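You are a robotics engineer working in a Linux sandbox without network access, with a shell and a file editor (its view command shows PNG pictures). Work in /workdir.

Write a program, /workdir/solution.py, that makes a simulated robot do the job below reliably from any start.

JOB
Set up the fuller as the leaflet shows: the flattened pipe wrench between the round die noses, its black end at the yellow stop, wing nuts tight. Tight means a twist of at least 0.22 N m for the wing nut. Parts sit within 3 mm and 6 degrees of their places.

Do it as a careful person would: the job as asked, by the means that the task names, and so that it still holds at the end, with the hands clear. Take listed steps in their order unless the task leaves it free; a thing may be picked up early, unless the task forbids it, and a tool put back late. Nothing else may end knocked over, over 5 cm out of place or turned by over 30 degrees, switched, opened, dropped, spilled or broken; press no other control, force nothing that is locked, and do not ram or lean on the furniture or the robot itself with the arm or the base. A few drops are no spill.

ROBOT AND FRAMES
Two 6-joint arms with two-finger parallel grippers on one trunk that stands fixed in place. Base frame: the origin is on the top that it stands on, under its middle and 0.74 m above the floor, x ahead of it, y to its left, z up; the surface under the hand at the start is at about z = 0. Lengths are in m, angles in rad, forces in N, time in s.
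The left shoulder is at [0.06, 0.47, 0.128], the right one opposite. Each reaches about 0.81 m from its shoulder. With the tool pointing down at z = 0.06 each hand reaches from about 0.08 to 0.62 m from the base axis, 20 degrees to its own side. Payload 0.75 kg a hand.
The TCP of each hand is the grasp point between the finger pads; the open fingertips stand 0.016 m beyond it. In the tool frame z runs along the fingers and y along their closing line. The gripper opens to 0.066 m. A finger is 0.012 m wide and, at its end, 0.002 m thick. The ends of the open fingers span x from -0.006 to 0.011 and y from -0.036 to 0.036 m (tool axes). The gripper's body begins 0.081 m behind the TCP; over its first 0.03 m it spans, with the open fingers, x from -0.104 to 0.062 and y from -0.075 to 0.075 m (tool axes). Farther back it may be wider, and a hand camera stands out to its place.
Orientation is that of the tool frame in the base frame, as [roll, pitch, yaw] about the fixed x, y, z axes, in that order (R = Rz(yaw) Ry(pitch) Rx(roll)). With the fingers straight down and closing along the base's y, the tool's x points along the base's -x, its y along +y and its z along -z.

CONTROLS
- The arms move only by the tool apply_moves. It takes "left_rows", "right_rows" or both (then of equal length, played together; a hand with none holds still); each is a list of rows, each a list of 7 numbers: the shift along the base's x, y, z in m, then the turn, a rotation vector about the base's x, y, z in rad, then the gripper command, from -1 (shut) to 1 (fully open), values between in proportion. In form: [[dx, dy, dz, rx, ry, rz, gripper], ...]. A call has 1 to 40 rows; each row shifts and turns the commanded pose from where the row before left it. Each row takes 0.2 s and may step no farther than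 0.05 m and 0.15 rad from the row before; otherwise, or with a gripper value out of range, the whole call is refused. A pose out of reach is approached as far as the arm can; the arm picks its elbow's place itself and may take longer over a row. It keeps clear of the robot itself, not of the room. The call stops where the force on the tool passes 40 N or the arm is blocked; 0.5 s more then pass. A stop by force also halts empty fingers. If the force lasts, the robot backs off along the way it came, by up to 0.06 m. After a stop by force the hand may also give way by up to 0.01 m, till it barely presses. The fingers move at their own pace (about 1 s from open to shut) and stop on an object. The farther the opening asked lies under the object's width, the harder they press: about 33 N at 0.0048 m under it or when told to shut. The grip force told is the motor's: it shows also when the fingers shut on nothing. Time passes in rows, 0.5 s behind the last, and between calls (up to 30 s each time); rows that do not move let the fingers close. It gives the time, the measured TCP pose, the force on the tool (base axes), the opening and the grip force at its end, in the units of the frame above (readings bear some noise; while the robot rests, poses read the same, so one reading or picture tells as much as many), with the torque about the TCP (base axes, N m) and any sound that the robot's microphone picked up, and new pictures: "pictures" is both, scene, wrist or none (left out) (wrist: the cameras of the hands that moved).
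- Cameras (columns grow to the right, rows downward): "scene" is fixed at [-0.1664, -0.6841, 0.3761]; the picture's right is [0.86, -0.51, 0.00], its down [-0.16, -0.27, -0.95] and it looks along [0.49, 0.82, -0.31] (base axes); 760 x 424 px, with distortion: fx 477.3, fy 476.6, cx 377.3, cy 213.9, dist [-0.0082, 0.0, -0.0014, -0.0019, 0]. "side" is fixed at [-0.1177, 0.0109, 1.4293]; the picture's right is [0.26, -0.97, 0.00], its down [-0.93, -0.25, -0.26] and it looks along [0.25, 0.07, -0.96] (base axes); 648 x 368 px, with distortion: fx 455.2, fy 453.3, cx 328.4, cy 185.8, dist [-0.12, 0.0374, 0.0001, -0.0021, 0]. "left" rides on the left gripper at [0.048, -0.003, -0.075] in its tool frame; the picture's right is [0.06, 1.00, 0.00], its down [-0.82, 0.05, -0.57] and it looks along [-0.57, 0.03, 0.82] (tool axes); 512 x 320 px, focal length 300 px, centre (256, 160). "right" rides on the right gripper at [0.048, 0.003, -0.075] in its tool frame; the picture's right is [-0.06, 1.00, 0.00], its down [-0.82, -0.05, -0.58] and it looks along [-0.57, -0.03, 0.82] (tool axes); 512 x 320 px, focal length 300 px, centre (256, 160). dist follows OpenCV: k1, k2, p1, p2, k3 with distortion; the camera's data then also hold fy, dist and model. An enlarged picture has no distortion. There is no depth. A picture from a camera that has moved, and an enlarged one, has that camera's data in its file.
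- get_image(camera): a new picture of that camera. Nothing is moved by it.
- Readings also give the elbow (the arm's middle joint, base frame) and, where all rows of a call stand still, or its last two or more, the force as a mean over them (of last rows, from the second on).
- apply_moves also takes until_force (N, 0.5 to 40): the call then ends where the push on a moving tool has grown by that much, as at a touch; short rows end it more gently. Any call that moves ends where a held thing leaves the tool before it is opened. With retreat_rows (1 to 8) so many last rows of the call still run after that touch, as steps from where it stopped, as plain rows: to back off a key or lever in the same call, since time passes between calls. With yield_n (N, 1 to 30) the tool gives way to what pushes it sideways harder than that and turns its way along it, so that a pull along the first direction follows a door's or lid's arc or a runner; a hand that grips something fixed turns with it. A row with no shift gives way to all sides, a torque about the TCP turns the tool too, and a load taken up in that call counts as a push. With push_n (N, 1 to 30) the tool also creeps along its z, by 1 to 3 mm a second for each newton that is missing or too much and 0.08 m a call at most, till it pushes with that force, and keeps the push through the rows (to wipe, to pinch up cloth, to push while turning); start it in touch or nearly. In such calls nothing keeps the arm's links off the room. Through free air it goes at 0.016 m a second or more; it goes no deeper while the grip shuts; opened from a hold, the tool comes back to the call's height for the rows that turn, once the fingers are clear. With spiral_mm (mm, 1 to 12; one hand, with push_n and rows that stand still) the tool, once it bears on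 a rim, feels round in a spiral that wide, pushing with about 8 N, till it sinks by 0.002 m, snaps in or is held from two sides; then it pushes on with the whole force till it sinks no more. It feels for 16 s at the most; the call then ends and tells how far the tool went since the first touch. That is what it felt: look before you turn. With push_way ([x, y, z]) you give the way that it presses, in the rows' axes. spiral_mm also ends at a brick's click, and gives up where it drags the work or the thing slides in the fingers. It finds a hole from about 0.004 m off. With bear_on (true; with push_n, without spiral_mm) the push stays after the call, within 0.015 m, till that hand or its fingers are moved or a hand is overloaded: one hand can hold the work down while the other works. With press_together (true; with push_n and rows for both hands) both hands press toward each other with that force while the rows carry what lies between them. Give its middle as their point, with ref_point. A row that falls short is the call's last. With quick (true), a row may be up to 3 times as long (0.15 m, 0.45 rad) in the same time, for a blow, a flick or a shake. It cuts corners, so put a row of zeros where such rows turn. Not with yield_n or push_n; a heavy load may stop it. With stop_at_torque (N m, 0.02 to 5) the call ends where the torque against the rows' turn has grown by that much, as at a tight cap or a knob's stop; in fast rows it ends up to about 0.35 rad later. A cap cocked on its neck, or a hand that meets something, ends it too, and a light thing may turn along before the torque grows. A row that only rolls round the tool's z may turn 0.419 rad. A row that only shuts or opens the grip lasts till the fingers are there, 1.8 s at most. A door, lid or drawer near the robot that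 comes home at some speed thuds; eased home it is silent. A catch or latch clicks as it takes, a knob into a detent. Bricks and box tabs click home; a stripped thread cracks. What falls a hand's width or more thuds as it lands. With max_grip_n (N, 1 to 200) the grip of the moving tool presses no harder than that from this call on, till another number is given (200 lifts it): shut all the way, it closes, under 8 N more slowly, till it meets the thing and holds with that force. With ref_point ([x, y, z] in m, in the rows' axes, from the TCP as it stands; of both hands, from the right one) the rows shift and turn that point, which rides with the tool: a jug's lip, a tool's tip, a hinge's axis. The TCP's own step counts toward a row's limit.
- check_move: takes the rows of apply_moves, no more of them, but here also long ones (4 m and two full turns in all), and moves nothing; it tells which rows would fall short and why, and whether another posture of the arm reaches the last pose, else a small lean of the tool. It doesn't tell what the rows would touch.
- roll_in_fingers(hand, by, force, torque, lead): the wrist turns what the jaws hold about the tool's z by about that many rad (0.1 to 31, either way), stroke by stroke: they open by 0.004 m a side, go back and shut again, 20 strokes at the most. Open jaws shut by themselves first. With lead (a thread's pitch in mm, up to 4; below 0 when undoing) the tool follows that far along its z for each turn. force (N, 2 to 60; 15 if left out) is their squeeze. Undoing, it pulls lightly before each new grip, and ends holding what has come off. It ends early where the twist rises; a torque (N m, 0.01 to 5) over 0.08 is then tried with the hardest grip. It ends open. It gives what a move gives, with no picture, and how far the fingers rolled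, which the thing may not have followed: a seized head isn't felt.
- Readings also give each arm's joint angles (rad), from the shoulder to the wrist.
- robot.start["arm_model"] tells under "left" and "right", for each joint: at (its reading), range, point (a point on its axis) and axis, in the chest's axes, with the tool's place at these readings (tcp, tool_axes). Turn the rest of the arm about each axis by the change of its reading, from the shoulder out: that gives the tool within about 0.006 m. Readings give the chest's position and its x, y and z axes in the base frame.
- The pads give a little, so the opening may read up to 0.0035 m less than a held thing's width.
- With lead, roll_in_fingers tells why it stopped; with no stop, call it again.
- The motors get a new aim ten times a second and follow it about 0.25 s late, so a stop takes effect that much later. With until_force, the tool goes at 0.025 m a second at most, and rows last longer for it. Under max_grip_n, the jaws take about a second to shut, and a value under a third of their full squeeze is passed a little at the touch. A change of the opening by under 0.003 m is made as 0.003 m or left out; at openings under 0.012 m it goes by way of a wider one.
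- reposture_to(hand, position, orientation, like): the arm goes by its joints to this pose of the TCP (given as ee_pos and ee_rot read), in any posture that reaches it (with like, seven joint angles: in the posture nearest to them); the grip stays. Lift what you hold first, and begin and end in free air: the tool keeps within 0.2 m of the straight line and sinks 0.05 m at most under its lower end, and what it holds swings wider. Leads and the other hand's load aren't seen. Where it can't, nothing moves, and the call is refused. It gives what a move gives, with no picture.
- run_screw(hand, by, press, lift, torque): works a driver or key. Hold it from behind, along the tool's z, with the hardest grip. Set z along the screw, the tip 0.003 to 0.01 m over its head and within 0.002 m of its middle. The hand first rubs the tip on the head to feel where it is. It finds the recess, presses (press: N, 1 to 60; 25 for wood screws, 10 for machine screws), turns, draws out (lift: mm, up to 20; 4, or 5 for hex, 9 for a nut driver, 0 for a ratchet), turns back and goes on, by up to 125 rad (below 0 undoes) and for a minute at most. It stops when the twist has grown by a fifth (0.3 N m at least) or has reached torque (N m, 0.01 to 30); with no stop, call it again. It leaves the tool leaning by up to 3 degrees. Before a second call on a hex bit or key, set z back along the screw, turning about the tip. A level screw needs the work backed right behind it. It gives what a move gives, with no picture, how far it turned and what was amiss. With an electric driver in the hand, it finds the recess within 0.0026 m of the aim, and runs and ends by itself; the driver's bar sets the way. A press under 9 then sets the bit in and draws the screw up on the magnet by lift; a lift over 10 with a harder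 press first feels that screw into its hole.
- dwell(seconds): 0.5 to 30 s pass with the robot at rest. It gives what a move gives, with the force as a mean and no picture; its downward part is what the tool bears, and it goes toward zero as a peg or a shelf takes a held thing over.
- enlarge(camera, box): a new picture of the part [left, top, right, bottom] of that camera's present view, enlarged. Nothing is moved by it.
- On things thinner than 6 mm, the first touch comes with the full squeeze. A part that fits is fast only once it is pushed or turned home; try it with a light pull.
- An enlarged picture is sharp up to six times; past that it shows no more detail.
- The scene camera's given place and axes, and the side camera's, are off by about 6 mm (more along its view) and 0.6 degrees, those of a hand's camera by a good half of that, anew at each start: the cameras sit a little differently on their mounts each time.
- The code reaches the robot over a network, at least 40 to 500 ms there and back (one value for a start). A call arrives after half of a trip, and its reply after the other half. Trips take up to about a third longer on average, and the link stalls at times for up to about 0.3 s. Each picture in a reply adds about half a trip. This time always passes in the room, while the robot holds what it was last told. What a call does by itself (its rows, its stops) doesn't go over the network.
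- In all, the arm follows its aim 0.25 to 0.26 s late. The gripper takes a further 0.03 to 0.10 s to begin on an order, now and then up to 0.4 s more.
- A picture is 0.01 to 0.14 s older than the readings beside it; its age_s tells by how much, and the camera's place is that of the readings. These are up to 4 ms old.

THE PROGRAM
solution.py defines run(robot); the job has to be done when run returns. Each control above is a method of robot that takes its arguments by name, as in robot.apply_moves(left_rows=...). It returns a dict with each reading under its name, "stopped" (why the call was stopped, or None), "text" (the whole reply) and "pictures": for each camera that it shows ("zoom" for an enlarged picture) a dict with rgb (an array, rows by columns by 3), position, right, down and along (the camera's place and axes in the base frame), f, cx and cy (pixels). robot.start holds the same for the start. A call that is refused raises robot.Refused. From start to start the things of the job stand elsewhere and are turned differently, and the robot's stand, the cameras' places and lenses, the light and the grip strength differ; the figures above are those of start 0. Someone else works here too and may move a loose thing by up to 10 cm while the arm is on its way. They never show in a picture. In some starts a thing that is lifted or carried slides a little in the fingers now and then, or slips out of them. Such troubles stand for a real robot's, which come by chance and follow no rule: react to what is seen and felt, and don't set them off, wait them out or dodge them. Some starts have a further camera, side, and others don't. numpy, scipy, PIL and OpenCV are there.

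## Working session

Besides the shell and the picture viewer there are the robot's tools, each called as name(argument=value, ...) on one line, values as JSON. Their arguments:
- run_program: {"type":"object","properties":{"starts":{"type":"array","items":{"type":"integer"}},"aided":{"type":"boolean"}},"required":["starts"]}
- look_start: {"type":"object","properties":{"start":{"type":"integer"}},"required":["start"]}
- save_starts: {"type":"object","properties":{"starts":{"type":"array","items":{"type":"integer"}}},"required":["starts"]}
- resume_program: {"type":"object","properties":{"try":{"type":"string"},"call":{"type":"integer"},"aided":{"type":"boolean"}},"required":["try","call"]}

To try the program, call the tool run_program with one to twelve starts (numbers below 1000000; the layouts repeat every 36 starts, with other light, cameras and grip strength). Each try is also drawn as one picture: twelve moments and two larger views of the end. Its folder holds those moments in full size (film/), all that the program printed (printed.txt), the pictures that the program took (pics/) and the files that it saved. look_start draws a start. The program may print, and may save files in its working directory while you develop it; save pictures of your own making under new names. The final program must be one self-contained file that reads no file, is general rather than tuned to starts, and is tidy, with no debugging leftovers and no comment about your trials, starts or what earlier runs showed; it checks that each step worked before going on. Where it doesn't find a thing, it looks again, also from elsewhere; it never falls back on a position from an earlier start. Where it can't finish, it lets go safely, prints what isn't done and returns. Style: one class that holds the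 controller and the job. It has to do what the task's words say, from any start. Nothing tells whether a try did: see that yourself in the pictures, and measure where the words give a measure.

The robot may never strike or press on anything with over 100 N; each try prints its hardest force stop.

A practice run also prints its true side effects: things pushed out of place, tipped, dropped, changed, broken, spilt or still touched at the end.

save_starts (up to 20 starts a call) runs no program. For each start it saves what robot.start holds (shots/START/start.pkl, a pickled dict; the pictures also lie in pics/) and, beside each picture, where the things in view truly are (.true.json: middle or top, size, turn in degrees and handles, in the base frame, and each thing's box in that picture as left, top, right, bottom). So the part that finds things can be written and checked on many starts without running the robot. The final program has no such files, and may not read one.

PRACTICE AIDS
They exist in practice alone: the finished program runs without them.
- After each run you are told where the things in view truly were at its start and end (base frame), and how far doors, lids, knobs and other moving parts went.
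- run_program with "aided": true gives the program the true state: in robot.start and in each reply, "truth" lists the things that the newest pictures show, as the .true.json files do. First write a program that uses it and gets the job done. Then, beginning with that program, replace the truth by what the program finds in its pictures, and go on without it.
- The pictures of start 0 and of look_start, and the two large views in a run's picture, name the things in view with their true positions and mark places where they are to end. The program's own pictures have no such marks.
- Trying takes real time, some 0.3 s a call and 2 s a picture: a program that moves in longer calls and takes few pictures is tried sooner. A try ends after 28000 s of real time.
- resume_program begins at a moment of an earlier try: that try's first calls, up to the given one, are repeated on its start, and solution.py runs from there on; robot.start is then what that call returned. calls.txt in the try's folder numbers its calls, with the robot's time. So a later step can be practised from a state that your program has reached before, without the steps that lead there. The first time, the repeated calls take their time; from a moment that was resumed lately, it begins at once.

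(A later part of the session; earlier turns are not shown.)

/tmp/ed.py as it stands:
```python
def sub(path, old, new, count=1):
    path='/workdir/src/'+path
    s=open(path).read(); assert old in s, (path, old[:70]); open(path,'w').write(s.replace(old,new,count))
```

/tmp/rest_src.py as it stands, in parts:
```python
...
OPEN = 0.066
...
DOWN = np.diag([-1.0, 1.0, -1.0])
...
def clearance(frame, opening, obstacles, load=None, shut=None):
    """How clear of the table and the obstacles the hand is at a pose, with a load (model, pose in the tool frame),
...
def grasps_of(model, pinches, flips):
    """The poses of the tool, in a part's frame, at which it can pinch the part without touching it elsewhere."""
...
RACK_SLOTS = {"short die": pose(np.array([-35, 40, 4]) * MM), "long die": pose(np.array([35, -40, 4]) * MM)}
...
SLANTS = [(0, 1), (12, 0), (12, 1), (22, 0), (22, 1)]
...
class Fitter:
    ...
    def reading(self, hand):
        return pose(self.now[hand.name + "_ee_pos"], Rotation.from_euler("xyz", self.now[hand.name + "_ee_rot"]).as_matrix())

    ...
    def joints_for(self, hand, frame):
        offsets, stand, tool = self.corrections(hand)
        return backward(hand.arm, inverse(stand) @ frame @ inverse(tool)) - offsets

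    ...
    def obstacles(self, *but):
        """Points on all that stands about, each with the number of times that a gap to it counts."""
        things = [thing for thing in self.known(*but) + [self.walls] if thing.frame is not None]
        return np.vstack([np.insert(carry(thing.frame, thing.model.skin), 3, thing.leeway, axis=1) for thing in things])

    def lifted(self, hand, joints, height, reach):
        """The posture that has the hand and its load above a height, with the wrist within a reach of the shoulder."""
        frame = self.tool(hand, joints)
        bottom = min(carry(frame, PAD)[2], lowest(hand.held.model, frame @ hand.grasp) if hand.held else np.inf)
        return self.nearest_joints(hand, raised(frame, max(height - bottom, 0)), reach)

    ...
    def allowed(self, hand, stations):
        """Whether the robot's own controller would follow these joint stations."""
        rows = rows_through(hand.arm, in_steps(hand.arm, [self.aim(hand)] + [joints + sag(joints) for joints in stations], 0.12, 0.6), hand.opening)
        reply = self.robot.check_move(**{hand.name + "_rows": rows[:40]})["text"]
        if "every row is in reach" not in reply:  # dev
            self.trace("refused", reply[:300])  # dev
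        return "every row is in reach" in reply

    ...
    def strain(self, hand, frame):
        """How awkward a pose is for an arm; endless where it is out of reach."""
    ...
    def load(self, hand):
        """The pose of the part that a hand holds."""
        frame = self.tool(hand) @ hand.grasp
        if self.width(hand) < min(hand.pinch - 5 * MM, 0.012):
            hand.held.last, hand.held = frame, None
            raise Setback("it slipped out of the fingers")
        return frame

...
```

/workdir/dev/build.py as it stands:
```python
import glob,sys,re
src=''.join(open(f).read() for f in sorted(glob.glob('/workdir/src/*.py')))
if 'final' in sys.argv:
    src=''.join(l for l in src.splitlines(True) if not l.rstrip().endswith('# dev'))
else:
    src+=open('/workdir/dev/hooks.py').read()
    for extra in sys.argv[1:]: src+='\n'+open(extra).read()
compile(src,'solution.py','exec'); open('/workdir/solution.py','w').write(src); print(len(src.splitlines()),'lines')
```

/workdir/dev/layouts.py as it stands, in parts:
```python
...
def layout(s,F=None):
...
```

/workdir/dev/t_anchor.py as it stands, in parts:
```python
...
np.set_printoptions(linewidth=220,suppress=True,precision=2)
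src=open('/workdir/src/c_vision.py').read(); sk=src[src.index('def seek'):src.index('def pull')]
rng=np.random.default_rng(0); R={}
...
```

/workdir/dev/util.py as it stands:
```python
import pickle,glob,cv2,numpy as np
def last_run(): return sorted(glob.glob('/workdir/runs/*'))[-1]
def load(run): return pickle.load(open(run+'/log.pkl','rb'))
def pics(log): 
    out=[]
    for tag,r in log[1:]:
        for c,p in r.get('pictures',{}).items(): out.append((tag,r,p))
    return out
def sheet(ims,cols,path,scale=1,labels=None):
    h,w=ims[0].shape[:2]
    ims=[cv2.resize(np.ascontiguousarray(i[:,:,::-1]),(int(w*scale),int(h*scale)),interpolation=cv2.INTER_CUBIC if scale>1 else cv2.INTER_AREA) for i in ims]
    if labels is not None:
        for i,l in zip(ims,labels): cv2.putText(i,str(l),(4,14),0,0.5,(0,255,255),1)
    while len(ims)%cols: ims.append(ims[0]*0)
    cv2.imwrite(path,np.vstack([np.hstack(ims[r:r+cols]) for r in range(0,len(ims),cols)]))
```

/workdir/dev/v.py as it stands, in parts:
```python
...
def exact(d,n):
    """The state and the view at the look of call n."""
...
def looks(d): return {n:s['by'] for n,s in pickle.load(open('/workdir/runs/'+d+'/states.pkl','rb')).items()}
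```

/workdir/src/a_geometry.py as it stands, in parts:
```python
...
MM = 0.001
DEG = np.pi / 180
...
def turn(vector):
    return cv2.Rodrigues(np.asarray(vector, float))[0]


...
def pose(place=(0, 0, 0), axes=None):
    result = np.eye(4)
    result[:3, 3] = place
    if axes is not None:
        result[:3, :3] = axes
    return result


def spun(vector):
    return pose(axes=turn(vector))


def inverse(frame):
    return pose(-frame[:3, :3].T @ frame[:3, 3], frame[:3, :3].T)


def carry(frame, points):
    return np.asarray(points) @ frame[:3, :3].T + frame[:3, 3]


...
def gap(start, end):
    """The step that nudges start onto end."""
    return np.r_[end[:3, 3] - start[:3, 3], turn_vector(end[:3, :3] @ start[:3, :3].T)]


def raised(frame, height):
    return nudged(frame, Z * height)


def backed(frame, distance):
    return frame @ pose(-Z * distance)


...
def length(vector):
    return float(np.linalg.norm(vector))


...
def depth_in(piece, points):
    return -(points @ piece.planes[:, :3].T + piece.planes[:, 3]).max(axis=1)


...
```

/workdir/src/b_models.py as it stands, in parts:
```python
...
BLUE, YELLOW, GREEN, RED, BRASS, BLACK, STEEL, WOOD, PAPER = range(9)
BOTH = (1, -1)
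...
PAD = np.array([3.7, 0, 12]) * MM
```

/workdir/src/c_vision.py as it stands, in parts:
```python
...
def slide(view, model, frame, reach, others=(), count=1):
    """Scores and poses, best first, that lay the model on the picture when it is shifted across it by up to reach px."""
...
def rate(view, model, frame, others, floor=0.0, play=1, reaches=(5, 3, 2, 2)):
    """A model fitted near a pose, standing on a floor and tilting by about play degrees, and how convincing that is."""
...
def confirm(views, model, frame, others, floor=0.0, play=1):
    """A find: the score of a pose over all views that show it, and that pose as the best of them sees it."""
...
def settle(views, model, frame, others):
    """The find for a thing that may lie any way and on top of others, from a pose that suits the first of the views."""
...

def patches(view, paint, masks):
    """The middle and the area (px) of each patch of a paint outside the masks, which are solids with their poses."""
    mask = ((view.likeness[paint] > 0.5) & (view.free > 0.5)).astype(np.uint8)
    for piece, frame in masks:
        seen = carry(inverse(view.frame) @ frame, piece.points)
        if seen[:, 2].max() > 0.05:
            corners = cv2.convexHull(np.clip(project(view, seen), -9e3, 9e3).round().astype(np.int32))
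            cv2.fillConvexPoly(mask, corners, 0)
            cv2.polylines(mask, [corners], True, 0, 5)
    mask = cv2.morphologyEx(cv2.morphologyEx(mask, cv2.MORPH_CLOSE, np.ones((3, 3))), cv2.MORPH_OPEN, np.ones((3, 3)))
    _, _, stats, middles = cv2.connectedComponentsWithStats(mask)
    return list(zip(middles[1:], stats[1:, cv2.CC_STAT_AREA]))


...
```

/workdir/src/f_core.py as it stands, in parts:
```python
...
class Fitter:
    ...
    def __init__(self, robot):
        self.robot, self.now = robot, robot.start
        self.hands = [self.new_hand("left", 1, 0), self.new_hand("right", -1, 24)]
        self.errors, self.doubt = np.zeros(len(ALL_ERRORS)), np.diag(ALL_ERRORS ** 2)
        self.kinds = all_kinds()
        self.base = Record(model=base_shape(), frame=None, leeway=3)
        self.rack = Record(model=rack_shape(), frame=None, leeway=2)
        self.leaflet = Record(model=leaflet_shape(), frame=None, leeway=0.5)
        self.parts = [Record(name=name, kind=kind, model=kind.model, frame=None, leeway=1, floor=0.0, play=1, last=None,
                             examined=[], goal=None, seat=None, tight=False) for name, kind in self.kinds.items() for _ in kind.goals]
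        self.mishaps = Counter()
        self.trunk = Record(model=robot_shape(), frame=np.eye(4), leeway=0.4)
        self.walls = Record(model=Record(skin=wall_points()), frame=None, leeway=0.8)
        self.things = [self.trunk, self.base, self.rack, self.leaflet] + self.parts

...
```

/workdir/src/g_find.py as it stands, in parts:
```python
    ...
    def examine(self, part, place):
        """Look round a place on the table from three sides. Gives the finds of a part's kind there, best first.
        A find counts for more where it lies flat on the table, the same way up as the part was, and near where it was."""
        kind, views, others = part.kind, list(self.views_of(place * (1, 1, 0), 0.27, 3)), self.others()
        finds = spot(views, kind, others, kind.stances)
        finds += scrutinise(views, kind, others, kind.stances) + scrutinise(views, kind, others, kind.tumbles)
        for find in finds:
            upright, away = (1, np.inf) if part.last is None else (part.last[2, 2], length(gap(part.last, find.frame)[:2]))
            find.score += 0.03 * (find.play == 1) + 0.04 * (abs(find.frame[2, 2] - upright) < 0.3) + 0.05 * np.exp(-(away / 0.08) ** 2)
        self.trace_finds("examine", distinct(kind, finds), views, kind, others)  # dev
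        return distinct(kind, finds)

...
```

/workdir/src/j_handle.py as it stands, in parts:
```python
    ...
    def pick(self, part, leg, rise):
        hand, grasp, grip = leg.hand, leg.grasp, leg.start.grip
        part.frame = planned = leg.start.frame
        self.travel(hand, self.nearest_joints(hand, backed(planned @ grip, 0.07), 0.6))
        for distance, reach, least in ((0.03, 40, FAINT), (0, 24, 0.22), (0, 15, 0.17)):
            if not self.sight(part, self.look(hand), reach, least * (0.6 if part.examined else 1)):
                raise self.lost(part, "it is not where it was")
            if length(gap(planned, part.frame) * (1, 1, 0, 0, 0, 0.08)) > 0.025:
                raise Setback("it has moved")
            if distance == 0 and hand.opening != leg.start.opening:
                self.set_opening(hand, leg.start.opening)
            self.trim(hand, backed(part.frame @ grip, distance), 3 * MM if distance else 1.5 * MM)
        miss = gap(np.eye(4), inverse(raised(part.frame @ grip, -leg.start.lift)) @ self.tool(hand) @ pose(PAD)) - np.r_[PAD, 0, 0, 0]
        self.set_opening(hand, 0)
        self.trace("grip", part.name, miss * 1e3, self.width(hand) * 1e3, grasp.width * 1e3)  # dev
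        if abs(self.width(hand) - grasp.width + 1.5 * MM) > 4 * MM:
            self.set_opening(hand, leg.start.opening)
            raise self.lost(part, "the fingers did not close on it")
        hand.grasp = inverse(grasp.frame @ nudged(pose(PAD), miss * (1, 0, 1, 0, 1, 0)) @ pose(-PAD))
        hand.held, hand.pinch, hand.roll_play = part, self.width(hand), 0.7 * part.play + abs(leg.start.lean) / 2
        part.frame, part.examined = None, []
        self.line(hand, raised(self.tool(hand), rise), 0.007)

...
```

View /tmp/s.jpg

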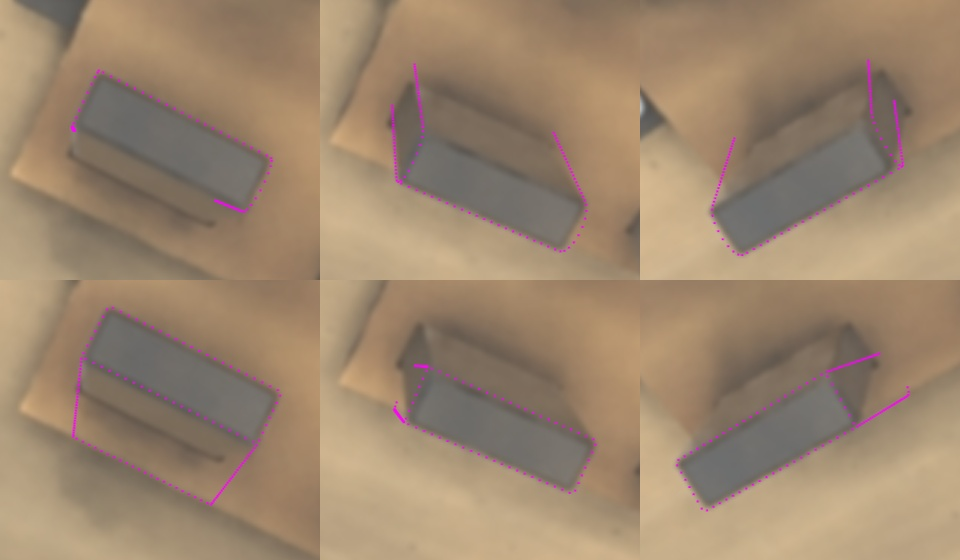

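```bash
cd /workdir && python3 - <<'EOF'
exec(open('/tmp/ed.py').read())
sub('g_find.py','''        for find in finds:
            upright, away = (1, np.inf) if part.last is None else (part.last[2, 2], length(gap(part.last, find.frame)[:2]))
            find.score += 0.03 * (find.play == 1) + 0.04 * (abs(find.frame[2, 2] - upright) < 0.3) + 0.05 * np.exp(-(away / 0.08) ** 2)
''','''        for view in views if part.home is not None else ():
            finds += [settle(views, kind.model, frame, others) for _, frame in slide(view, kind.model, part.home, 16, others)]
        finds = [find for find in finds if sunk(kind.model, find.frame, others) < 0.1]
        for find in finds:
            upright, away = (1, np.inf) if part.last is None else (part.last[2, 2], length(gap(part.last, find.frame)[:2]))
            find.score += 0.03 * (find.play == 1) + 0.06 * upright * find.frame[2, 2] + 0.05 * np.exp(-(away / 0.08) ** 2)
''')
sub('c_vision.py','''def patches(''','''def sunk(model, frame, others):
    """The share of a thing that would be inside others. The rack is left out, as its model has no slots."""
    inside = [depth_in(piece, carry(inverse(place) @ frame, model.skin)) > 3 * MM
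              for other, place in others for piece in other.solids if piece.paint != WOOD]
    return np.any(inside, axis=0).mean()


def patches(''')
sub('f_core.py','examined=[], goal','home=None, examined=[], goal')
sub('j_handle.py','part.frame, part.examined = None, []','part.home, part.frame, part.examined = part.frame, None, []')
EOF
cat > /tmp/t1.py <<'EOF'
exec(open('/workdir/dev/v.py').read())
np.set_printoptions(linewidth=200, suppress=True, precision=2)
def show(f): return [(round(float(x.score),2),(x.frame[:3,3]*1e3).round().astype(int).tolist(),x.frame[2,:3].round(2).tolist(),round(x.floor*1e3)) for x in f[:3]]
for d,name,end in (('027_start37','short die',66),('027_start42','long die',747),('027_start46','long die',658),('027_start46','short die',61),('027_start42','short die',58)):
    L=looks(d); g=[n for n in L if L[n]=='views_of' and n<=end][-3:]
    V=[exact(d,n)[1] for n in g]; F,_=exact(d,g[0]); p=[p for p in F.parts if p.name==name][0]; F.views_of=lambda *a:V; F.trace_finds=lambda *a:None; p.home=F.rack.frame@RACK_SLOTS[name]
    t=time.time(); print(d,show(F.examine(p,np.zeros(3))),'%.0fs'%(time.time()-t))
EOF
python3 /tmp/t1.py
```

```text
027_start37 [(0.71, [248, -310, 10], [-0.01, 0.37, 0.93], 2), (0.22, [109, -374, 37], [-0.23, 0.8, -0.55], 0)] 13s
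027_start42 [(0.57, [359, -378, 69], [-0.13, -0.04, -0.99], 4)] 12s
027_start46 [(0.51, [319, -306, 23], [0.01, 0.96, 0.26], 2), (0.22, [276, -322, 10], [0.44, 0.06, 0.89], 9), (0.22, [249, -208, 9], [0.24, 0.37, 0.9], 1)] 23s
027_start46 [(0.77, [250, -203, 15], [0.01, -0.01, 1.0], 15), (0.12, [239, -18, 22], [0.1, 0.08, 0.99], 20), (0.12, [230, -243, 8], [0.51, 0.0, 0.86], 4)] 19s
027_start42 [(0.75, [303, -303, 8], [0.0, -0.29, 0.96], 2), (0.16, [306, -267, 18], [-1.0, 0.01, 0.03], 11)] 11s
```

```bash
cd /workdir && cat > /tmp/t1.py <<'EOF'
exec(open('/workdir/dev/v.py').read())
np.set_printoptions(linewidth=200, suppress=True, precision=2)
def show(f): return [(round(float(x.score),2),(carry(x.frame,[0,0,.064])*1e3).round().astype(int).tolist(),x.frame[2,:3].round(2).tolist(),round(x.floor*1e3)) for x in f[:3]]
d,name,end='027_start42','long die',747
L=looks(d); g=[n for n in L if L[n]=='views_of' and n<=end][-3:]
V=[exact(d,n)[1] for n in g]; F,_=exact(d,g[0]); p=[p for p in F.parts if p.name==name][0]; ot=F.others(); home=F.rack.frame@RACK_SLOTS[name]
S=[fr for v in V for _,fr in slide(v,p.model,home,16,ot)]
print(show([settle(V,p.model,fr,ot) for fr in S])); print(show([confirm(V,p.model,fr,ot,.004) for fr in S]))
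fr=home@spun(Y*-0.15)
for f in (fr,home@spun(Y*0.15)):
  for v in V: r=rate(v,p.model,f,ot,.004); print('%.2f %.2f'%(r.support,r.painted),end='; ')
  print(show([confirm(V,p.model,f,ot,.004),settle(V,p.model,f,ot)]))
EOF
python3 /tmp/t1.py; grep -h "sight long die" runs/025_start{73,83,97,99}/trace.txt | cut -c1-44 | tr '\n' ';'
```

```text
[(0.41, [362, -379, 64], [0.02, -0.0, 1.0], 0), (0.4, [362, -379, 64], [0.01, 0.0, 1.0], 0), (0.4, [362, -379, 64], [0.02, -0.02, 1.0], 0)]
[(0.41, [360, -379, 68], [0.0, 0.0, 1.0], 4), (0.35, [361, -379, 68], [0.0, 0.0, 1.0], 4), (0.34, [361, -379, 68], [0.0, 0.0, 1.0], 4)]
0.77 0.88; 0.56 0.66; 0.46 0.62; [(0.51, [360, -379, 67], [0.15, 0.0, 0.99], 4), (0.55, [360, -379, 65], [0.16, -0.0, 0.99], 2)]
0.25 0.43; 0.07 0.44; 0.08 0.39; [(0.09, [380, -380, 67], [-0.15, 0.0, 0.99], 4), (0.1, [381, -377, 66], [-0.18, -0.07, 0.98], 1)]
608 928s   sight long die p0.88 0.63 [-0.1 -;610 931s   sight long die p0.95 0.59 [ 0.2  ;612 933s   sight long die p0.96 0.57 [-0.1  ;638 865s   sight long die p0.95 0.71 [ 4.2 -;641 868s   sight long die p0.97 0.74 [-0.2  ;643 871s   sight long die p0.89 0.67 [ 0.  -;541 825s   sight long die p0.91 0.77 [ 1.8  ;544 828s   sight long die p0.97 0.80 [-0.1 -;548 832s   sight long die p0.91 0.70 [ 0.6  ;533 893s   sight long die p0.72 0.51 [ 1.5 -;535 896s   sight long die p0.85 0.54 [ 0.   ;537 898s   sight long die p0.91 0.56 [  1.2 ;
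```

```bash
cd /workdir && python3 - <<'EOF'
exec(open('/tmp/ed.py').read())
sub('g_find.py','''        for view in views if part.home is not None else ():
            finds += [settle(views, kind.model, frame, others) for _, frame in slide(view, kind.model, part.home, 16, others)]
''','''        if views and part.home is not None:
            finds += [settle(views, kind.model, part.home @ spun(8 * DEG * axis), others) for axis in (0 * X, X, -X, Y, -Y)]
''')
EOF
cat > /tmp/t1.py <<'EOF'
exec(open('/workdir/dev/v.py').read())
np.set_printoptions(linewidth=200, suppress=True, precision=2)
def show(f): return [(round(float(x.score),2),(x.frame[:3,3]*1e3).round().astype(int).tolist(),x.frame[2,:3].round(2).tolist(),round(x.floor*1e3)) for x in f[:3]]
for d,name,end in (('027_start42','long die',747),):
    L=looks(d); g=[n for n in L if L[n]=='views_of' and n<=end][-3:]
    V=[exact(d,n)[1] for n in g]; F,_=exact(d,g[0]); p=[p for p in F.parts if p.name==name][0]; F.views_of=lambda *a:V; F.trace_finds=lambda *a:None; p.home=F.rack.frame@RACK_SLOTS[name]
    t=time.time(); print(d,show(F.examine(p,np.zeros(3))),'%.0fs'%(time.time()-t))
EOF
python3 /tmp/t1.py; (OMP_NUM_THREADS=1 python3 dev/t_plan.py $(seq 0 2 35) > /tmp/plan0.txt 2>&1 & OMP_NUM_THREADS=1 python3 dev/t_plan.py $(seq 1 2 35) > /tmp/plan1.txt 2>&1; wait); sort -n /tmp/plan0.txt /tmp/plan1.txt | cut -c1-210 | grep "NONE\|lean\|([1-9][0-9]"
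```

```text
027_start42 [(0.66, [370, -379, 2], [0.16, -0.01, 0.99], 2)] 11s
Still running in the background as job /tmp/bash_jobs.1000/80808d9a0355 (pid 8742).
```

```bash
cd /workdir && sort -n /tmp/plan0.txt /tmp/plan1.txt | cut -c1-230 | grep "NONE\|lean\|([1-9][0-9]"; sort -n /tmp/plan0.txt /tmp/plan1.txt | awk '{printf "%s:%s ", $1,$2}'
```

```text
3 95s wrenc lean12:l~0/24(10.6) sleev lean-22:r~50/22(21.0)
8 44s short:r>30/44(2.9) wrenc:l>30/24(11.0) wing :l>30/20(3.5) long :r>20/14(6.1)
25 180s wrenc:l>20/24(2.7) sleev lean22:r~50/22(26.8) wing :r>30/44(4.8)
27 53s wrenc:l>0/24(8.5) wing :r>20/20(11.0)
30 45s guide lean12:l>40/26(11.4) wing :r>30/44(5.6) long :r>20/14(5.6)
0:34s 1:25s 2:32s 3:95s 4:39s 5:36s 6:32s 7:32s 8:44s 9:26s 10:43s 11:33s 12:30s 13:21s 14:31s 15:32s 16:28s 17:38s 18:25s 19:29s 20:27s 21:22s 22:38s 23:36s 24:31s 25:180s 26:31s 27:53s 28:36s 29:33s 30:45s 31:34s 32:32s 33:24s 34:28s 35:41s 
```

```bash
cd /workdir && grep -h "LEG sleeve" runs/025_start97/trace.txt runs/024_start61/trace.txt; cat > /tmp/cand.py <<'EOF'
__name__='x'; exec(open('/workdir/dev/layouts.py').read())
out={}
for s,pick in ((3,'sleeve'),(18,'sleeve'),(25,'sleeve'),(8,'wrench')):
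    F=layout(s); P=[p for p in F.parts if p.name==pick]; part=min(P,key=lambda p:min(length(p.frame[:2,3]-h.arm.points[1,:2]) for h in F.hands))
    hand=min(F.hands,key=lambda h:length(part.frame[:2,3]-h.arm.points[1,:2])); ob=F.obstacles(part); kind=part.kind; C=[]
    grasps=kind.grasps+(grasps_of(kind.model,[((0,0,47),Y,22,0,0)],BOTH[:1]) if pick=='sleeve' else [])
    for lean,aside in [(0,0)]+[(g*l,g*a) for l,a in SLANTS for g in BOTH]:
        for gi,grasp in enumerate(grasps):
            grip=grasp.frame@pose(PAD)@spun(X*lean*DEG)@pose(Y*aside*((OPEN-grasp.width)/2-4.5*MM)-PAD)
            for alike in kind.alike[:24]:
                tool=raised(part.frame@alike@grip,abs(np.sin(lean*DEG))*grasp.width/2); tilt=np.degrees(np.arccos(-tool[2,2]))
                if tilt>82: continue
                st=F.strain(hand,tool)
                if st<np.inf:
                    room=clearance(tool,OPEN if aside else grasp.width+.018,ob,shut=grasp.width)
                    if room>2.5*MM: C.append((st,lean,aside,round(tilt),round(carry(grasp.frame,PAD)[2]*1e3),room,tool,length(backed(tool,.05)[:3,3]-hand.arm.points[1]*(1,1,.27))))
    C.sort(key=lambda c:c[0]); print(s,hand.name,part.frame[:3,3].round(3),len(C)); out[s]=(hand.name,C[:260:1] if s==3 else C[:200:2])
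pickle.dump(out,open('/workdir/dev/cand.pkl','wb'))
EOF
python3 /tmp/cand.py; cat > dev/x_cand.py <<'EOF'
def EXPERIMENT(F):
    F.trace=lambda *a:None; out={}
    for s,(name,C) in pickle.load(open('/workdir/dev/cand.pkl','rb')).items():
        h=F.hands[name=='right']
        out[s]=[(c,F.allowed(h,[F.lifted(h,h.joints,0.2,0.55),F.lifted(h,F.joints_for(h,c[6]),0.2,0.55),F.joints_for(h,c[6])]),F.robot.log[-1][2]['text'][:200],F.joints_for(h,c[6])) for c in C]
    pickle.dump(out,open('cand_out.pkl','wb'))
EOF
python3 dev/build.py dev/x_cand.py
```

```text
93 152s LEG sleeve left 4.01 False 22.00 0.00
176 249s LEG sleeve right 0.00 True 22.00 0.00
214 308s LEG sleeve left 0.00 True 22.00 0.00
88 181s LEG sleeve left 4.02 False 22.00 0.00
144 295s LEG sleeve right 0.00 True 22.00 0.00
183 359s LEG sleeve left 0.00 True 22.00 0.00
3 right [-0.06 -0.34  0.  ] 8
18 right [-0.008 -0.321  0.   ] 237
25 right [ 0.245 -0.119  0.   ] 3729
8 left [0.205 0.491 0.   ] 38
1833 lines
```

run_program(starts=[75])

```text
start 75: the program ran to its end; ended at 17 s after 227 calls; force stops 0; side effects: none; picture: runs/028_start75/film.png
truly, at the start (base frame, m): short round-nosed die middle [0.25, -0.3, 0.021], turned -90.0 degrees; stock rest middle [0.163, 0.035, 0.023], turned -9.0 degrees; flattened pipe wrench middle [0.081, 0.245, 0.008], turned 21.0 degrees; die guide middle [0.269, 0.189, 0.013], turned -23.0 degrees; long round-nosed die middle [0.32, -0.38, 0.036], turned -90.0 degrees; spacer sleeve middle [-0.06, -0.34, 0.027], turned -139.0 degrees; spacer sleeve middle [0.186, -0.08, 0.027], turned 62.0 degrees; wing nut middle [0.098, -0.276, 0.012], turned -54.0 degrees; wing nut middle [0.193, -0.265, 0.012], turned -95.0 degrees; long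 flat die middle [0.32, -0.3, 0.036], turned -90.0 degrees; short flat die middle [0.25, -0.38, 0.021], turned -90.0 degrees; work gloves middle [0.611, 0.467, 0.013], turned -90.0 degrees; chain middle [0.61, -0.545, 0.025], turned -90.0 degrees; leaflet middle [0.492, -0.07, 0.133], turned -90.0 degrees
truly, at the end (base frame, m): short round-nosed die middle [0.25, -0.3, 0.021], turned -90.0 degrees; stock rest middle [0.163, 0.035, 0.023], turned -9.0 degrees; flattened pipe wrench middle [0.081, 0.245, 0.008], turned 21.0 degrees; die guide middle [0.269, 0.189, 0.013], turned -23.0 degrees; long round-nosed die middle [0.32, -0.38, 0.036], turned -90.0 degrees; spacer sleeve middle [-0.06, -0.34, 0.027], turned -139.0 degrees; spacer sleeve middle [0.186, -0.08, 0.027], turned 62.0 degrees; wing nut middle [0.098, -0.276, 0.012], turned -54.0 degrees; wing nut middle [0.193, -0.265, 0.012], turned -95.0 degrees; long flat die middle [0.32, -0.3, 0.036], turned -90.0 degrees; short flat die middle [0.25, -0.38, 0.021], turned -90.0 degrees; work gloves middle [0.611, 0.467, 0.013], turned -90.0 degrees; chain middle [0.61, -0.545, 0.025], turned -90.0 degrees; leaflet middle [0.492, -0.07, 0.133], turned -90.0 degrees
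```

```bash
cd /workdir && cat > /tmp/t3.py <<'EOF'
import pickle,numpy as np
O=pickle.load(open('/workdir/runs/028_start75/cand_out.pkl','rb'))
for s,R in O.items():
    print(s,len(R),sum(r[1] for r in R))
    if s in(3,8,18):
        for c,ok,t,q in (R[:8] if s==3 else [r for r in R if r[1]][:7]): print('  ',ok,'st%.1f lean%d aside%d tilt%d z%d room%.0f inw%.0f'%(c[0],c[1],c[2],c[3],c[4],c[5]*1e3,c[7]*1e3),q.round(2),'' if ok else t[t.find('short by'):][:40])
    print('   first 30:',''.join('+' if r[1] else '-' for r in R[:40]))
EOF
python3 /tmp/t3.py; python3 - <<'EOF'
import sys; __name__='x'; exec(open('/workdir/dev/layouts.py').read())
F=layout(25); print([(p.name,p.frame[:3,3].round(3).tolist()) for p in F.parts if p.name=='sleeve'])
EOF
```

```text
3 8 0
   False st2.2 lean-22 aside-1 tilt72 z50 room4 inw185 [ 1.28  0.23  2.59  0.89  1.45 -2.74] short by 0.013 m and 0.0 rad; no clear p
   False st2.5 lean-22 aside-1 tilt72 z43 room3 inw184 [ 1.28  0.26  2.59  0.89  1.43 -2.77] short by 0.02 m and 0.0 rad; no clear po
   False st4.9 lean-22 aside0 tilt62 z50 room5 inw173 [ 1.31  0.05  2.64  0.82  1.38 -2.56] short by 0.02 m and 0.0 rad; no clear po
   False st5.2 lean-12 aside0 tilt70 z50 room3 inw173 [ 1.29  0.21  2.6   0.81  1.45 -2.81] short by 0.032 m and 0.017 rad; no clear
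   False st5.3 lean0 aside0 tilt70 z50 room4 inw174 [ 1.31  0.22  2.58  0.8   1.46 -2.88] short by 0.025 m and 0.017 rad; no clear
   False st5.4 lean-22 aside0 tilt62 z43 room4 inw171 [ 1.31  0.08  2.65  0.82  1.36 -2.59] short by 0.028 m and 0.017 rad; no clear
   False st6.7 lean-22 aside0 tilt53 z49 room5 inw168 [ 1.3  -0.13  2.72  0.83  1.26  0.19] short by 0.035 m and 0.017 rad; no clear
   False st7.4 lean-22 aside0 tilt53 z42 room3 inw165 [ 1.3  -0.09  2.73  0.84  1.23  0.16] short by 0.038 m and 0.017 rad; no clear
   first 30: --------
18 100 53
   True st0.3 lean-22 aside-1 tilt53 z49 room13 inw199 [ 1.28  0.08  2.44  0.61  1.42 -2.41] 
   True st0.4 lean-22 aside-1 tilt53 z42 room12 inw198 [ 1.28  0.1   2.45  0.61  1.39 -2.43] 
   True st0.5 lean-12 aside-1 tilt61 z43 room13 inw198 [ 1.26  0.2   2.41  0.63  1.47 -2.68] 
   True st0.6 lean0 aside-1 tilt60 z50 room14 inw200 [ 1.28  0.17  2.41  0.62  1.49 -2.78] 
   True st0.6 lean-22 aside-1 tilt72 z43 room7 inw205 [ 1.32  0.38  2.3   0.59  1.62 -2.74] 
   True st0.7 lean0 aside-1 tilt60 z43 room13 inw198 [ 1.28  0.2   2.41  0.62  1.46 -2.79] 
   True st0.8 lean-12 aside-1 tilt41 z49 room12 inw193 [ 1.3  -0.13  2.54  0.61  1.26 -2.29] 
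   first 30: ++++++++++++++++++++++++++++++++++++++++
25 100 100
   first 30: ++++++++++++++++++++++++++++++++++++++++
8 19 1
   True st3.6 lean22 aside0 tilt53 z9 room6 inw178 [-0.39  0.26  2.35  0.25  1.44 -2.68] 
   first 30: +------------------
[('sleeve', [0.19, 0.0, 0.0]), ('sleeve', [0.245, -0.119, 0.0])]
```

```bash
cd /workdir && cat > dev/x_post.py <<'EOF'
def EXPERIMENT(F):
    F.trace=lambda *a:None; h=F.hands[1]; seen=set()
    print(np.round(F.now['arm_model']['right']['range'],2).tolist())
    for place in ((-0.06,-0.34,0.06),(-0.06,-0.30,0.1),(-0.02,-0.2,0.1),(0.2,-0.49,0.03)):
        out=[]
        for tilt,az,yaw in [(0,0,y) for y in range(0,360,90)]+[(t,a,y) for t in (30,55) for a in range(0,360,60) for y in (0,90,180)]:
            T=pose(place,turn(Z*az*DEG)@turn(Y*tilt*DEG)@DOWN@turn(Z*yaw*DEG)); g=gap(F.reading(h),T)
            t=F.robot.check_move(right_rows=[[*g.tolist(),1]])['text']
            if 'no clear posture' not in t: out.append((tilt,az,yaw,'ok' if 'every row' in t else t[t.find('rad;')+4:][:70]))
        print(place,len(out),out[:4])
    for like in (None,):
        for yaw in (0,1.57,3.1):
            try: r=F.robot.reposture_to(hand='right',position=[-0.06,-0.34,0.13],orientation=[3.14,0,yaw]); print('OK',r['right_joint angles']); return
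            except F.robot.Refused as e: print(str(e)[:150])
EOF
python3 dev/build.py dev/x_post.py; python3 - <<'EOF'
import pickle,numpy as np,glob
O=pickle.load(open('/workdir/runs/028_start75/cand_out.pkl','rb'))
for c,ok,t,q in O[8][:12]: print('  ',ok,'st%.1f lean%d aside%d tilt%d room%.0f inw%.0f'%(c[0],c[1],c[2],c[3],c[5]*1e3,c[7]*1e3),q.round(2),'' if ok else t[t.find('short by'):][:17])
K=pickle.load(open(glob.glob('/workdir/runs/026*/keep.pkl')[0],'rb'))
for k in K:
    if k[7] and k[0][0]<-.05: print('yaw%.0f tilt%.0f roll%.0f z%.0f room%.0f'%(k[1],k[2],k[3],k[4]*1e3,k[6]*1e3),k[5].round(2))
EOF
```

```text
1841 lines
   True st3.6 lean22 aside0 tilt53 room6 inw178 [-0.39  0.26  2.35  0.25  1.44 -2.68] 
   False st5.1 lean0 aside1 tilt50 room8 inw174 [-0.6   0.18  2.46  0.46  1.3  -2.86] short by 0.008 m 
   False st5.8 lean12 aside0 tilt51 room7 inw170 [-0.5   0.21  2.41  0.32  1.37 -2.77] short by 0.03 m a
   False st5.9 lean0 aside1 tilt40 room7 inw170 [-0.53  0.04  2.53  0.43  1.2  -2.78] short by 0.028 m 
   False st6.7 lean12 aside0 tilt41 room5 inw167 [-0.44  0.08  2.47  0.29  1.28 -2.66] short by 0.038 m 
   False st6.9 lean0 aside1 tilt30 room6 inw166 [-0.44 -0.1   2.59  0.39  1.09 -2.66] short by 0.031 m 
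   False st7.2 lean0 aside-1 tilt20 room6 inw165 [-0.35 -0.21  2.64  0.31  0.97  0.62] short by 0.032 m 
   False st7.7 lean0 aside-1 tilt30 room5 inw163 [-0.43 -0.1   2.61  0.41  1.06  0.48] short by 0.036 m 
   False st7.8 lean12 aside0 tilt51 room6 inw164 [-0.47  0.19  2.45  0.35  1.36 -2.76] short by 0.051 m 
   False st8.3 lean0 aside1 tilt20 room6 inw162 [-0.32 -0.23  2.65  0.32  0.98 -2.49] short by 0.034 m 
   False st8.8 lean0 aside1 tilt30 room5 inw161 [-0.4  -0.13  2.62  0.41  1.07 -2.64] short by 0.037 m 
   False st9.0 lean-12 aside0 tilt32 room3 inw160 [-0.33 -0.04  2.55  0.26  1.16  0.63] short by 0.049 m 
yaw13 tilt59 roll214 z50 room3 [ 1.27 -0.05  2.72  0.87  1.3  -2.13]
```

run_program(starts=[75])

```text
start 75: the program ran to its end; ended at 11 s after 163 calls; force stops 0; side effects: none; picture: runs/029_start75/film.png
truly, at the start (base frame, m): short round-nosed die middle [0.25, -0.3, 0.021], turned -90.0 degrees; stock rest middle [0.163, 0.035, 0.023], turned -9.0 degrees; flattened pipe wrench middle [0.081, 0.245, 0.008], turned 21.0 degrees; die guide middle [0.269, 0.189, 0.013], turned -23.0 degrees; long round-nosed die middle [0.32, -0.38, 0.036], turned -90.0 degrees; spacer sleeve middle [-0.06, -0.34, 0.027], turned -139.0 degrees; spacer sleeve middle [0.186, -0.08, 0.027], turned 62.0 degrees; wing nut middle [0.098, -0.276, 0.012], turned -54.0 degrees; wing nut middle [0.193, -0.265, 0.012], turned -95.0 degrees; long flat die middle [0.32, -0.3, 0.036], turned -90.0 degrees; short flat die middle [0.25, -0.38, 0.021], turned -90.0 degrees; work gloves middle [0.611, 0.467, 0.013], turned -90.0 degrees; chain middle [0.61, -0.545, 0.025], turned -90.0 degrees; leaflet middle [0.492, -0.07, 0.133], turned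 -90.0 degrees
truly, at the end (base frame, m): short round-nosed die middle [0.25, -0.3, 0.021], turned -90.0 degrees; stock rest middle [0.163, 0.035, 0.023], turned -9.0 degrees; flattened pipe wrench middle [0.081, 0.245, 0.008], turned 21.0 degrees; die guide middle [0.269, 0.189, 0.013], turned -23.0 degrees; long round-nosed die middle [0.32, -0.38, 0.036], turned -90.0 degrees; spacer sleeve middle [-0.06, -0.34, 0.027], turned -139.0 degrees; spacer sleeve middle [0.186, -0.08, 0.027], turned 62.0 degrees; wing nut middle [0.098, -0.276, 0.012], turned -54.0 degrees; wing nut middle [0.193, -0.265, 0.012], turned -95.0 degrees; long flat die middle [0.32, -0.3, 0.036], turned -90.0 degrees; short flat die middle [0.25, -0.38, 0.021], turned -90.0 degrees; work gloves middle [0.611, 0.467, 0.013], turned -90.0 degrees; chain middle [0.61, -0.545, 0.025], turned -90.0 degrees; leaflet middle [0.492, -0.07, 0.133], turned -90.0 degrees
[[-3.05, 3.05], [-1.82, 1.22], [0.0, 0.0], [0.03, 3.11], [-3.05, 3.05], [-1.83, 2.2], [-3.05, 3.05]]
(-0.06, -0.34, 0.06) 0 []
(-0.06, -0.3, 0.1) 3 [(55, 0, 0, 'ok'), (55, 0, 90, 'ok'), (55, 0, 180, ' another posture of the arm reaches the last pose)')]
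(-0.02, -0.2, 0.1) 3 [(55, 0, 0, 'ok'), (55, 0, 90, 'ok'), (55, 0, 180, ' another posture of the arm reaches the last pose)')]
(0.2, -0.49, 0.03) 7 [(0, 0, 0, 'ok'), (0, 0, 180, ' another posture of the arm reaches the last pose)'), (30, 0, 0, 'ok'), (30, 300, 90, 'ok')]
it found no way there; nothing moved
it found no way there; nothing moved
it found no way there; nothing moved
```

```bash
cd /workdir; ls; wc -l src/*.py; python3 dev/build.py; wc -l solution.py; cat dev/hooks.py; cat dev/build.py
```

```text
dev
pics
runs
shots
solution.py
src
start0
   194 src/a_geometry.py
    99 src/b_models.py
   370 src/c_vision.py
   102 src/d_arm.py
    57 src/e_parts.py
   114 src/f_core.py
   171 src/g_find.py
   146 src/h_move.py
   137 src/i_plan.py
   363 src/j_handle.py
     4 src/z_run.py
  1757 total
1826 lines
1826 solution.py


# ---- development hooks
import pickle, traceback, time, os
np.set_printoptions(linewidth=200, suppress=True, precision=1)
class Recorder:
    def __init__(self, robot):
        self.r, self.start, self.Refused, self.n = robot, robot.start, robot.Refused, 0
        self.log = [("start", {}, self.bare(robot.start))]
    def bare(self, reply):
        return {k: ({c: {a: b for a, b in p.items() if a != "rgb"} for c, p in v.items()} if k == "pictures" else v) for k, v in reply.items()}
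    def __getattr__(self, name):
        def call(**kw):
            self.n += 1
            if self.n > globals().get("MAX_CALLS", 800) or self.log[-1][2].get("t", 0) - self.start["t"] > globals().get("MAX_TIME", 1500):
                print("DEV LIMIT"); raise KeyboardInterrupt
            reply = getattr(self.r, name)(**kw)
            self.log.append((name, kw, self.bare(reply)))
            return reply
        return call
def _trace(self, *words):
    with open("trace.txt", "a") as f:
        print("%d %.0fs" % (getattr(self.robot, "n", 0), self.now["t"]), *(("%.2f" % w) if isinstance(w, (float, np.floating)) else w for w in words), file=f)
def _snap(self, view, label, model, frame, others, score, step):
    self.trace("  " + label, float(score), step * 1e3)
    im = np.clip(255 * (np.clip(view.rgb, 0, 9) * np.array([.72, .6, .44])) ** 0.7, 0, 255).astype(np.uint8)[:, :, ::-1].copy()
    for u in outline(view, model, frame, others).pixels:
        cv2.circle(im, (int(u[0] * 16), int(u[1] * 16)), 8, (255, 0, 255), -1, cv2.LINE_AA, 4)
    cv2.putText(im, "%d %s %.2f" % (self.robot.n, label, score), (4, 312), 0, 0.55, (0, 255, 255), 1)
    cv2.imwrite("s%04d_%s.jpg" % (self.robot.n, label.replace(" ", "_")), im, [1, 88])
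def _finds(self, label, finds, views=(), kind=None, others=()):
    if finds or views: self.trace(label, [(round(float(f.score), 2), (f.frame[:3, 3] * 1e3).round().astype(int).tolist(), f.frame[2, :3].round(1).tolist(), round(f.floor * 1e3)) for f in finds[:3]])
    for i, v in enumerate(views if finds else ()):
        im = np.clip(255 * (np.clip(v.rgb, 0, 9) * np.array([.72, .6, .44])) ** 0.7, 0, 255).astype(np.uint8)[:, :, ::-1].copy()
        for u in outline(v, kind.model, finds[0].frame, others).pixels:
            cv2.circle(im, (int(u[0] * 16), int(u[1] * 16)), 8, (255, 0, 255), -1, cv2.LINE_AA, 4)
        cv2.putText(im, "%d exam %.2f" % (self.robot.n, finds[0].score), (4, 312), 0, 0.55, (0, 255, 255), 1)
        cv2.imwrite("s%04d_exam%d.jpg" % (self.robot.n, i), im, [1, 88])
Fitter.trace_finds = _finds
def _checkpoint(self, label):
    self.trace("CHECKPOINT", label)
    pickle.dump({k: v for k, v in vars(self).items() if k not in ("robot", "views", "now")}, open("c%04d.pkl" % self.robot.n, "wb"))
GL = []
import copy, sys
STATES = {}
_look = Fitter.look
def _look2(F, hand):
    v = _look(F, hand)
    STATES[F.robot.n] = dict(errors=F.errors.copy(), doubt=F.doubt.copy(), things=[{k: copy.copy(x) for k, x in vars(t).items() if k in ('frame', 'floor', 'seat', 'leeway', 'tight', 'last')} for t in F.things],
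        hands=[dict(grasp=h.grasp, held=h.held and [p is h.held for p in F.parts].index(True), pinch=getattr(h, 'pinch', 0), roll_play=getattr(h, 'roll_play', 1), joints=h.joints, opening=h.opening) for h in F.hands],
        by=sys._getframe(1).f_code.co_name)
    return v
Fitter.look = _look2
Fitter.glide_log = lambda self, hand, stations, aims, touching: GL.append((hand.name, stations[0], stations[-2], stations[-1], hand.slack.copy(), aims[0], aims[-1], hand.joints, touching, hand.held and hand.held.name, len(aims)))
Fitter.trace, Fitter.snap, Fitter.checkpoint = _trace, _snap, _checkpoint
def resumed(rec):
    F = Fitter.__new__(Fitter); vars(F).update(pickle.load(open(RESUME, "rb"))); F.robot, F.now = rec, rec.start
    return F
def run(robot):
    rec = Recorder(robot); F = resumed(rec) if "RESUME" in globals() else Fitter(rec); t0 = time.process_time()
    try:
        EXPERIMENT(F) if "EXPERIMENT" in globals() else F.work()
    except KeyboardInterrupt:
        pass
    except Exception:
        F.trace(traceback.format_exc()); print("CRASH", traceback.format_exc()[-300:])
    F.trace("END cpu", time.process_time() - t0)
    pickle.dump(GL, open("glides.pkl", "wb")); pickle.dump(STATES, open("states.pkl", "wb"))
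    pickle.dump(rec.log, open("log.pkl", "wb"))
import glob,sys,re
src=''.join(open(f).read() for f in sorted(glob.glob('/workdir/src/*.py')))
if 'final' in sys.argv:
    src=''.join(l for l in src.splitlines(True) if not l.rstrip().endswith('# dev'))
else:
    src+=open('/workdir/dev/hooks.py').read()
    for extra in sys.argv[1:]: src+='\n'+open(extra).read()
compile(src,'solution.py','exec'); open('/workdir/solution.py','w').write(src); print(len(src.splitlines()),'lines')
```

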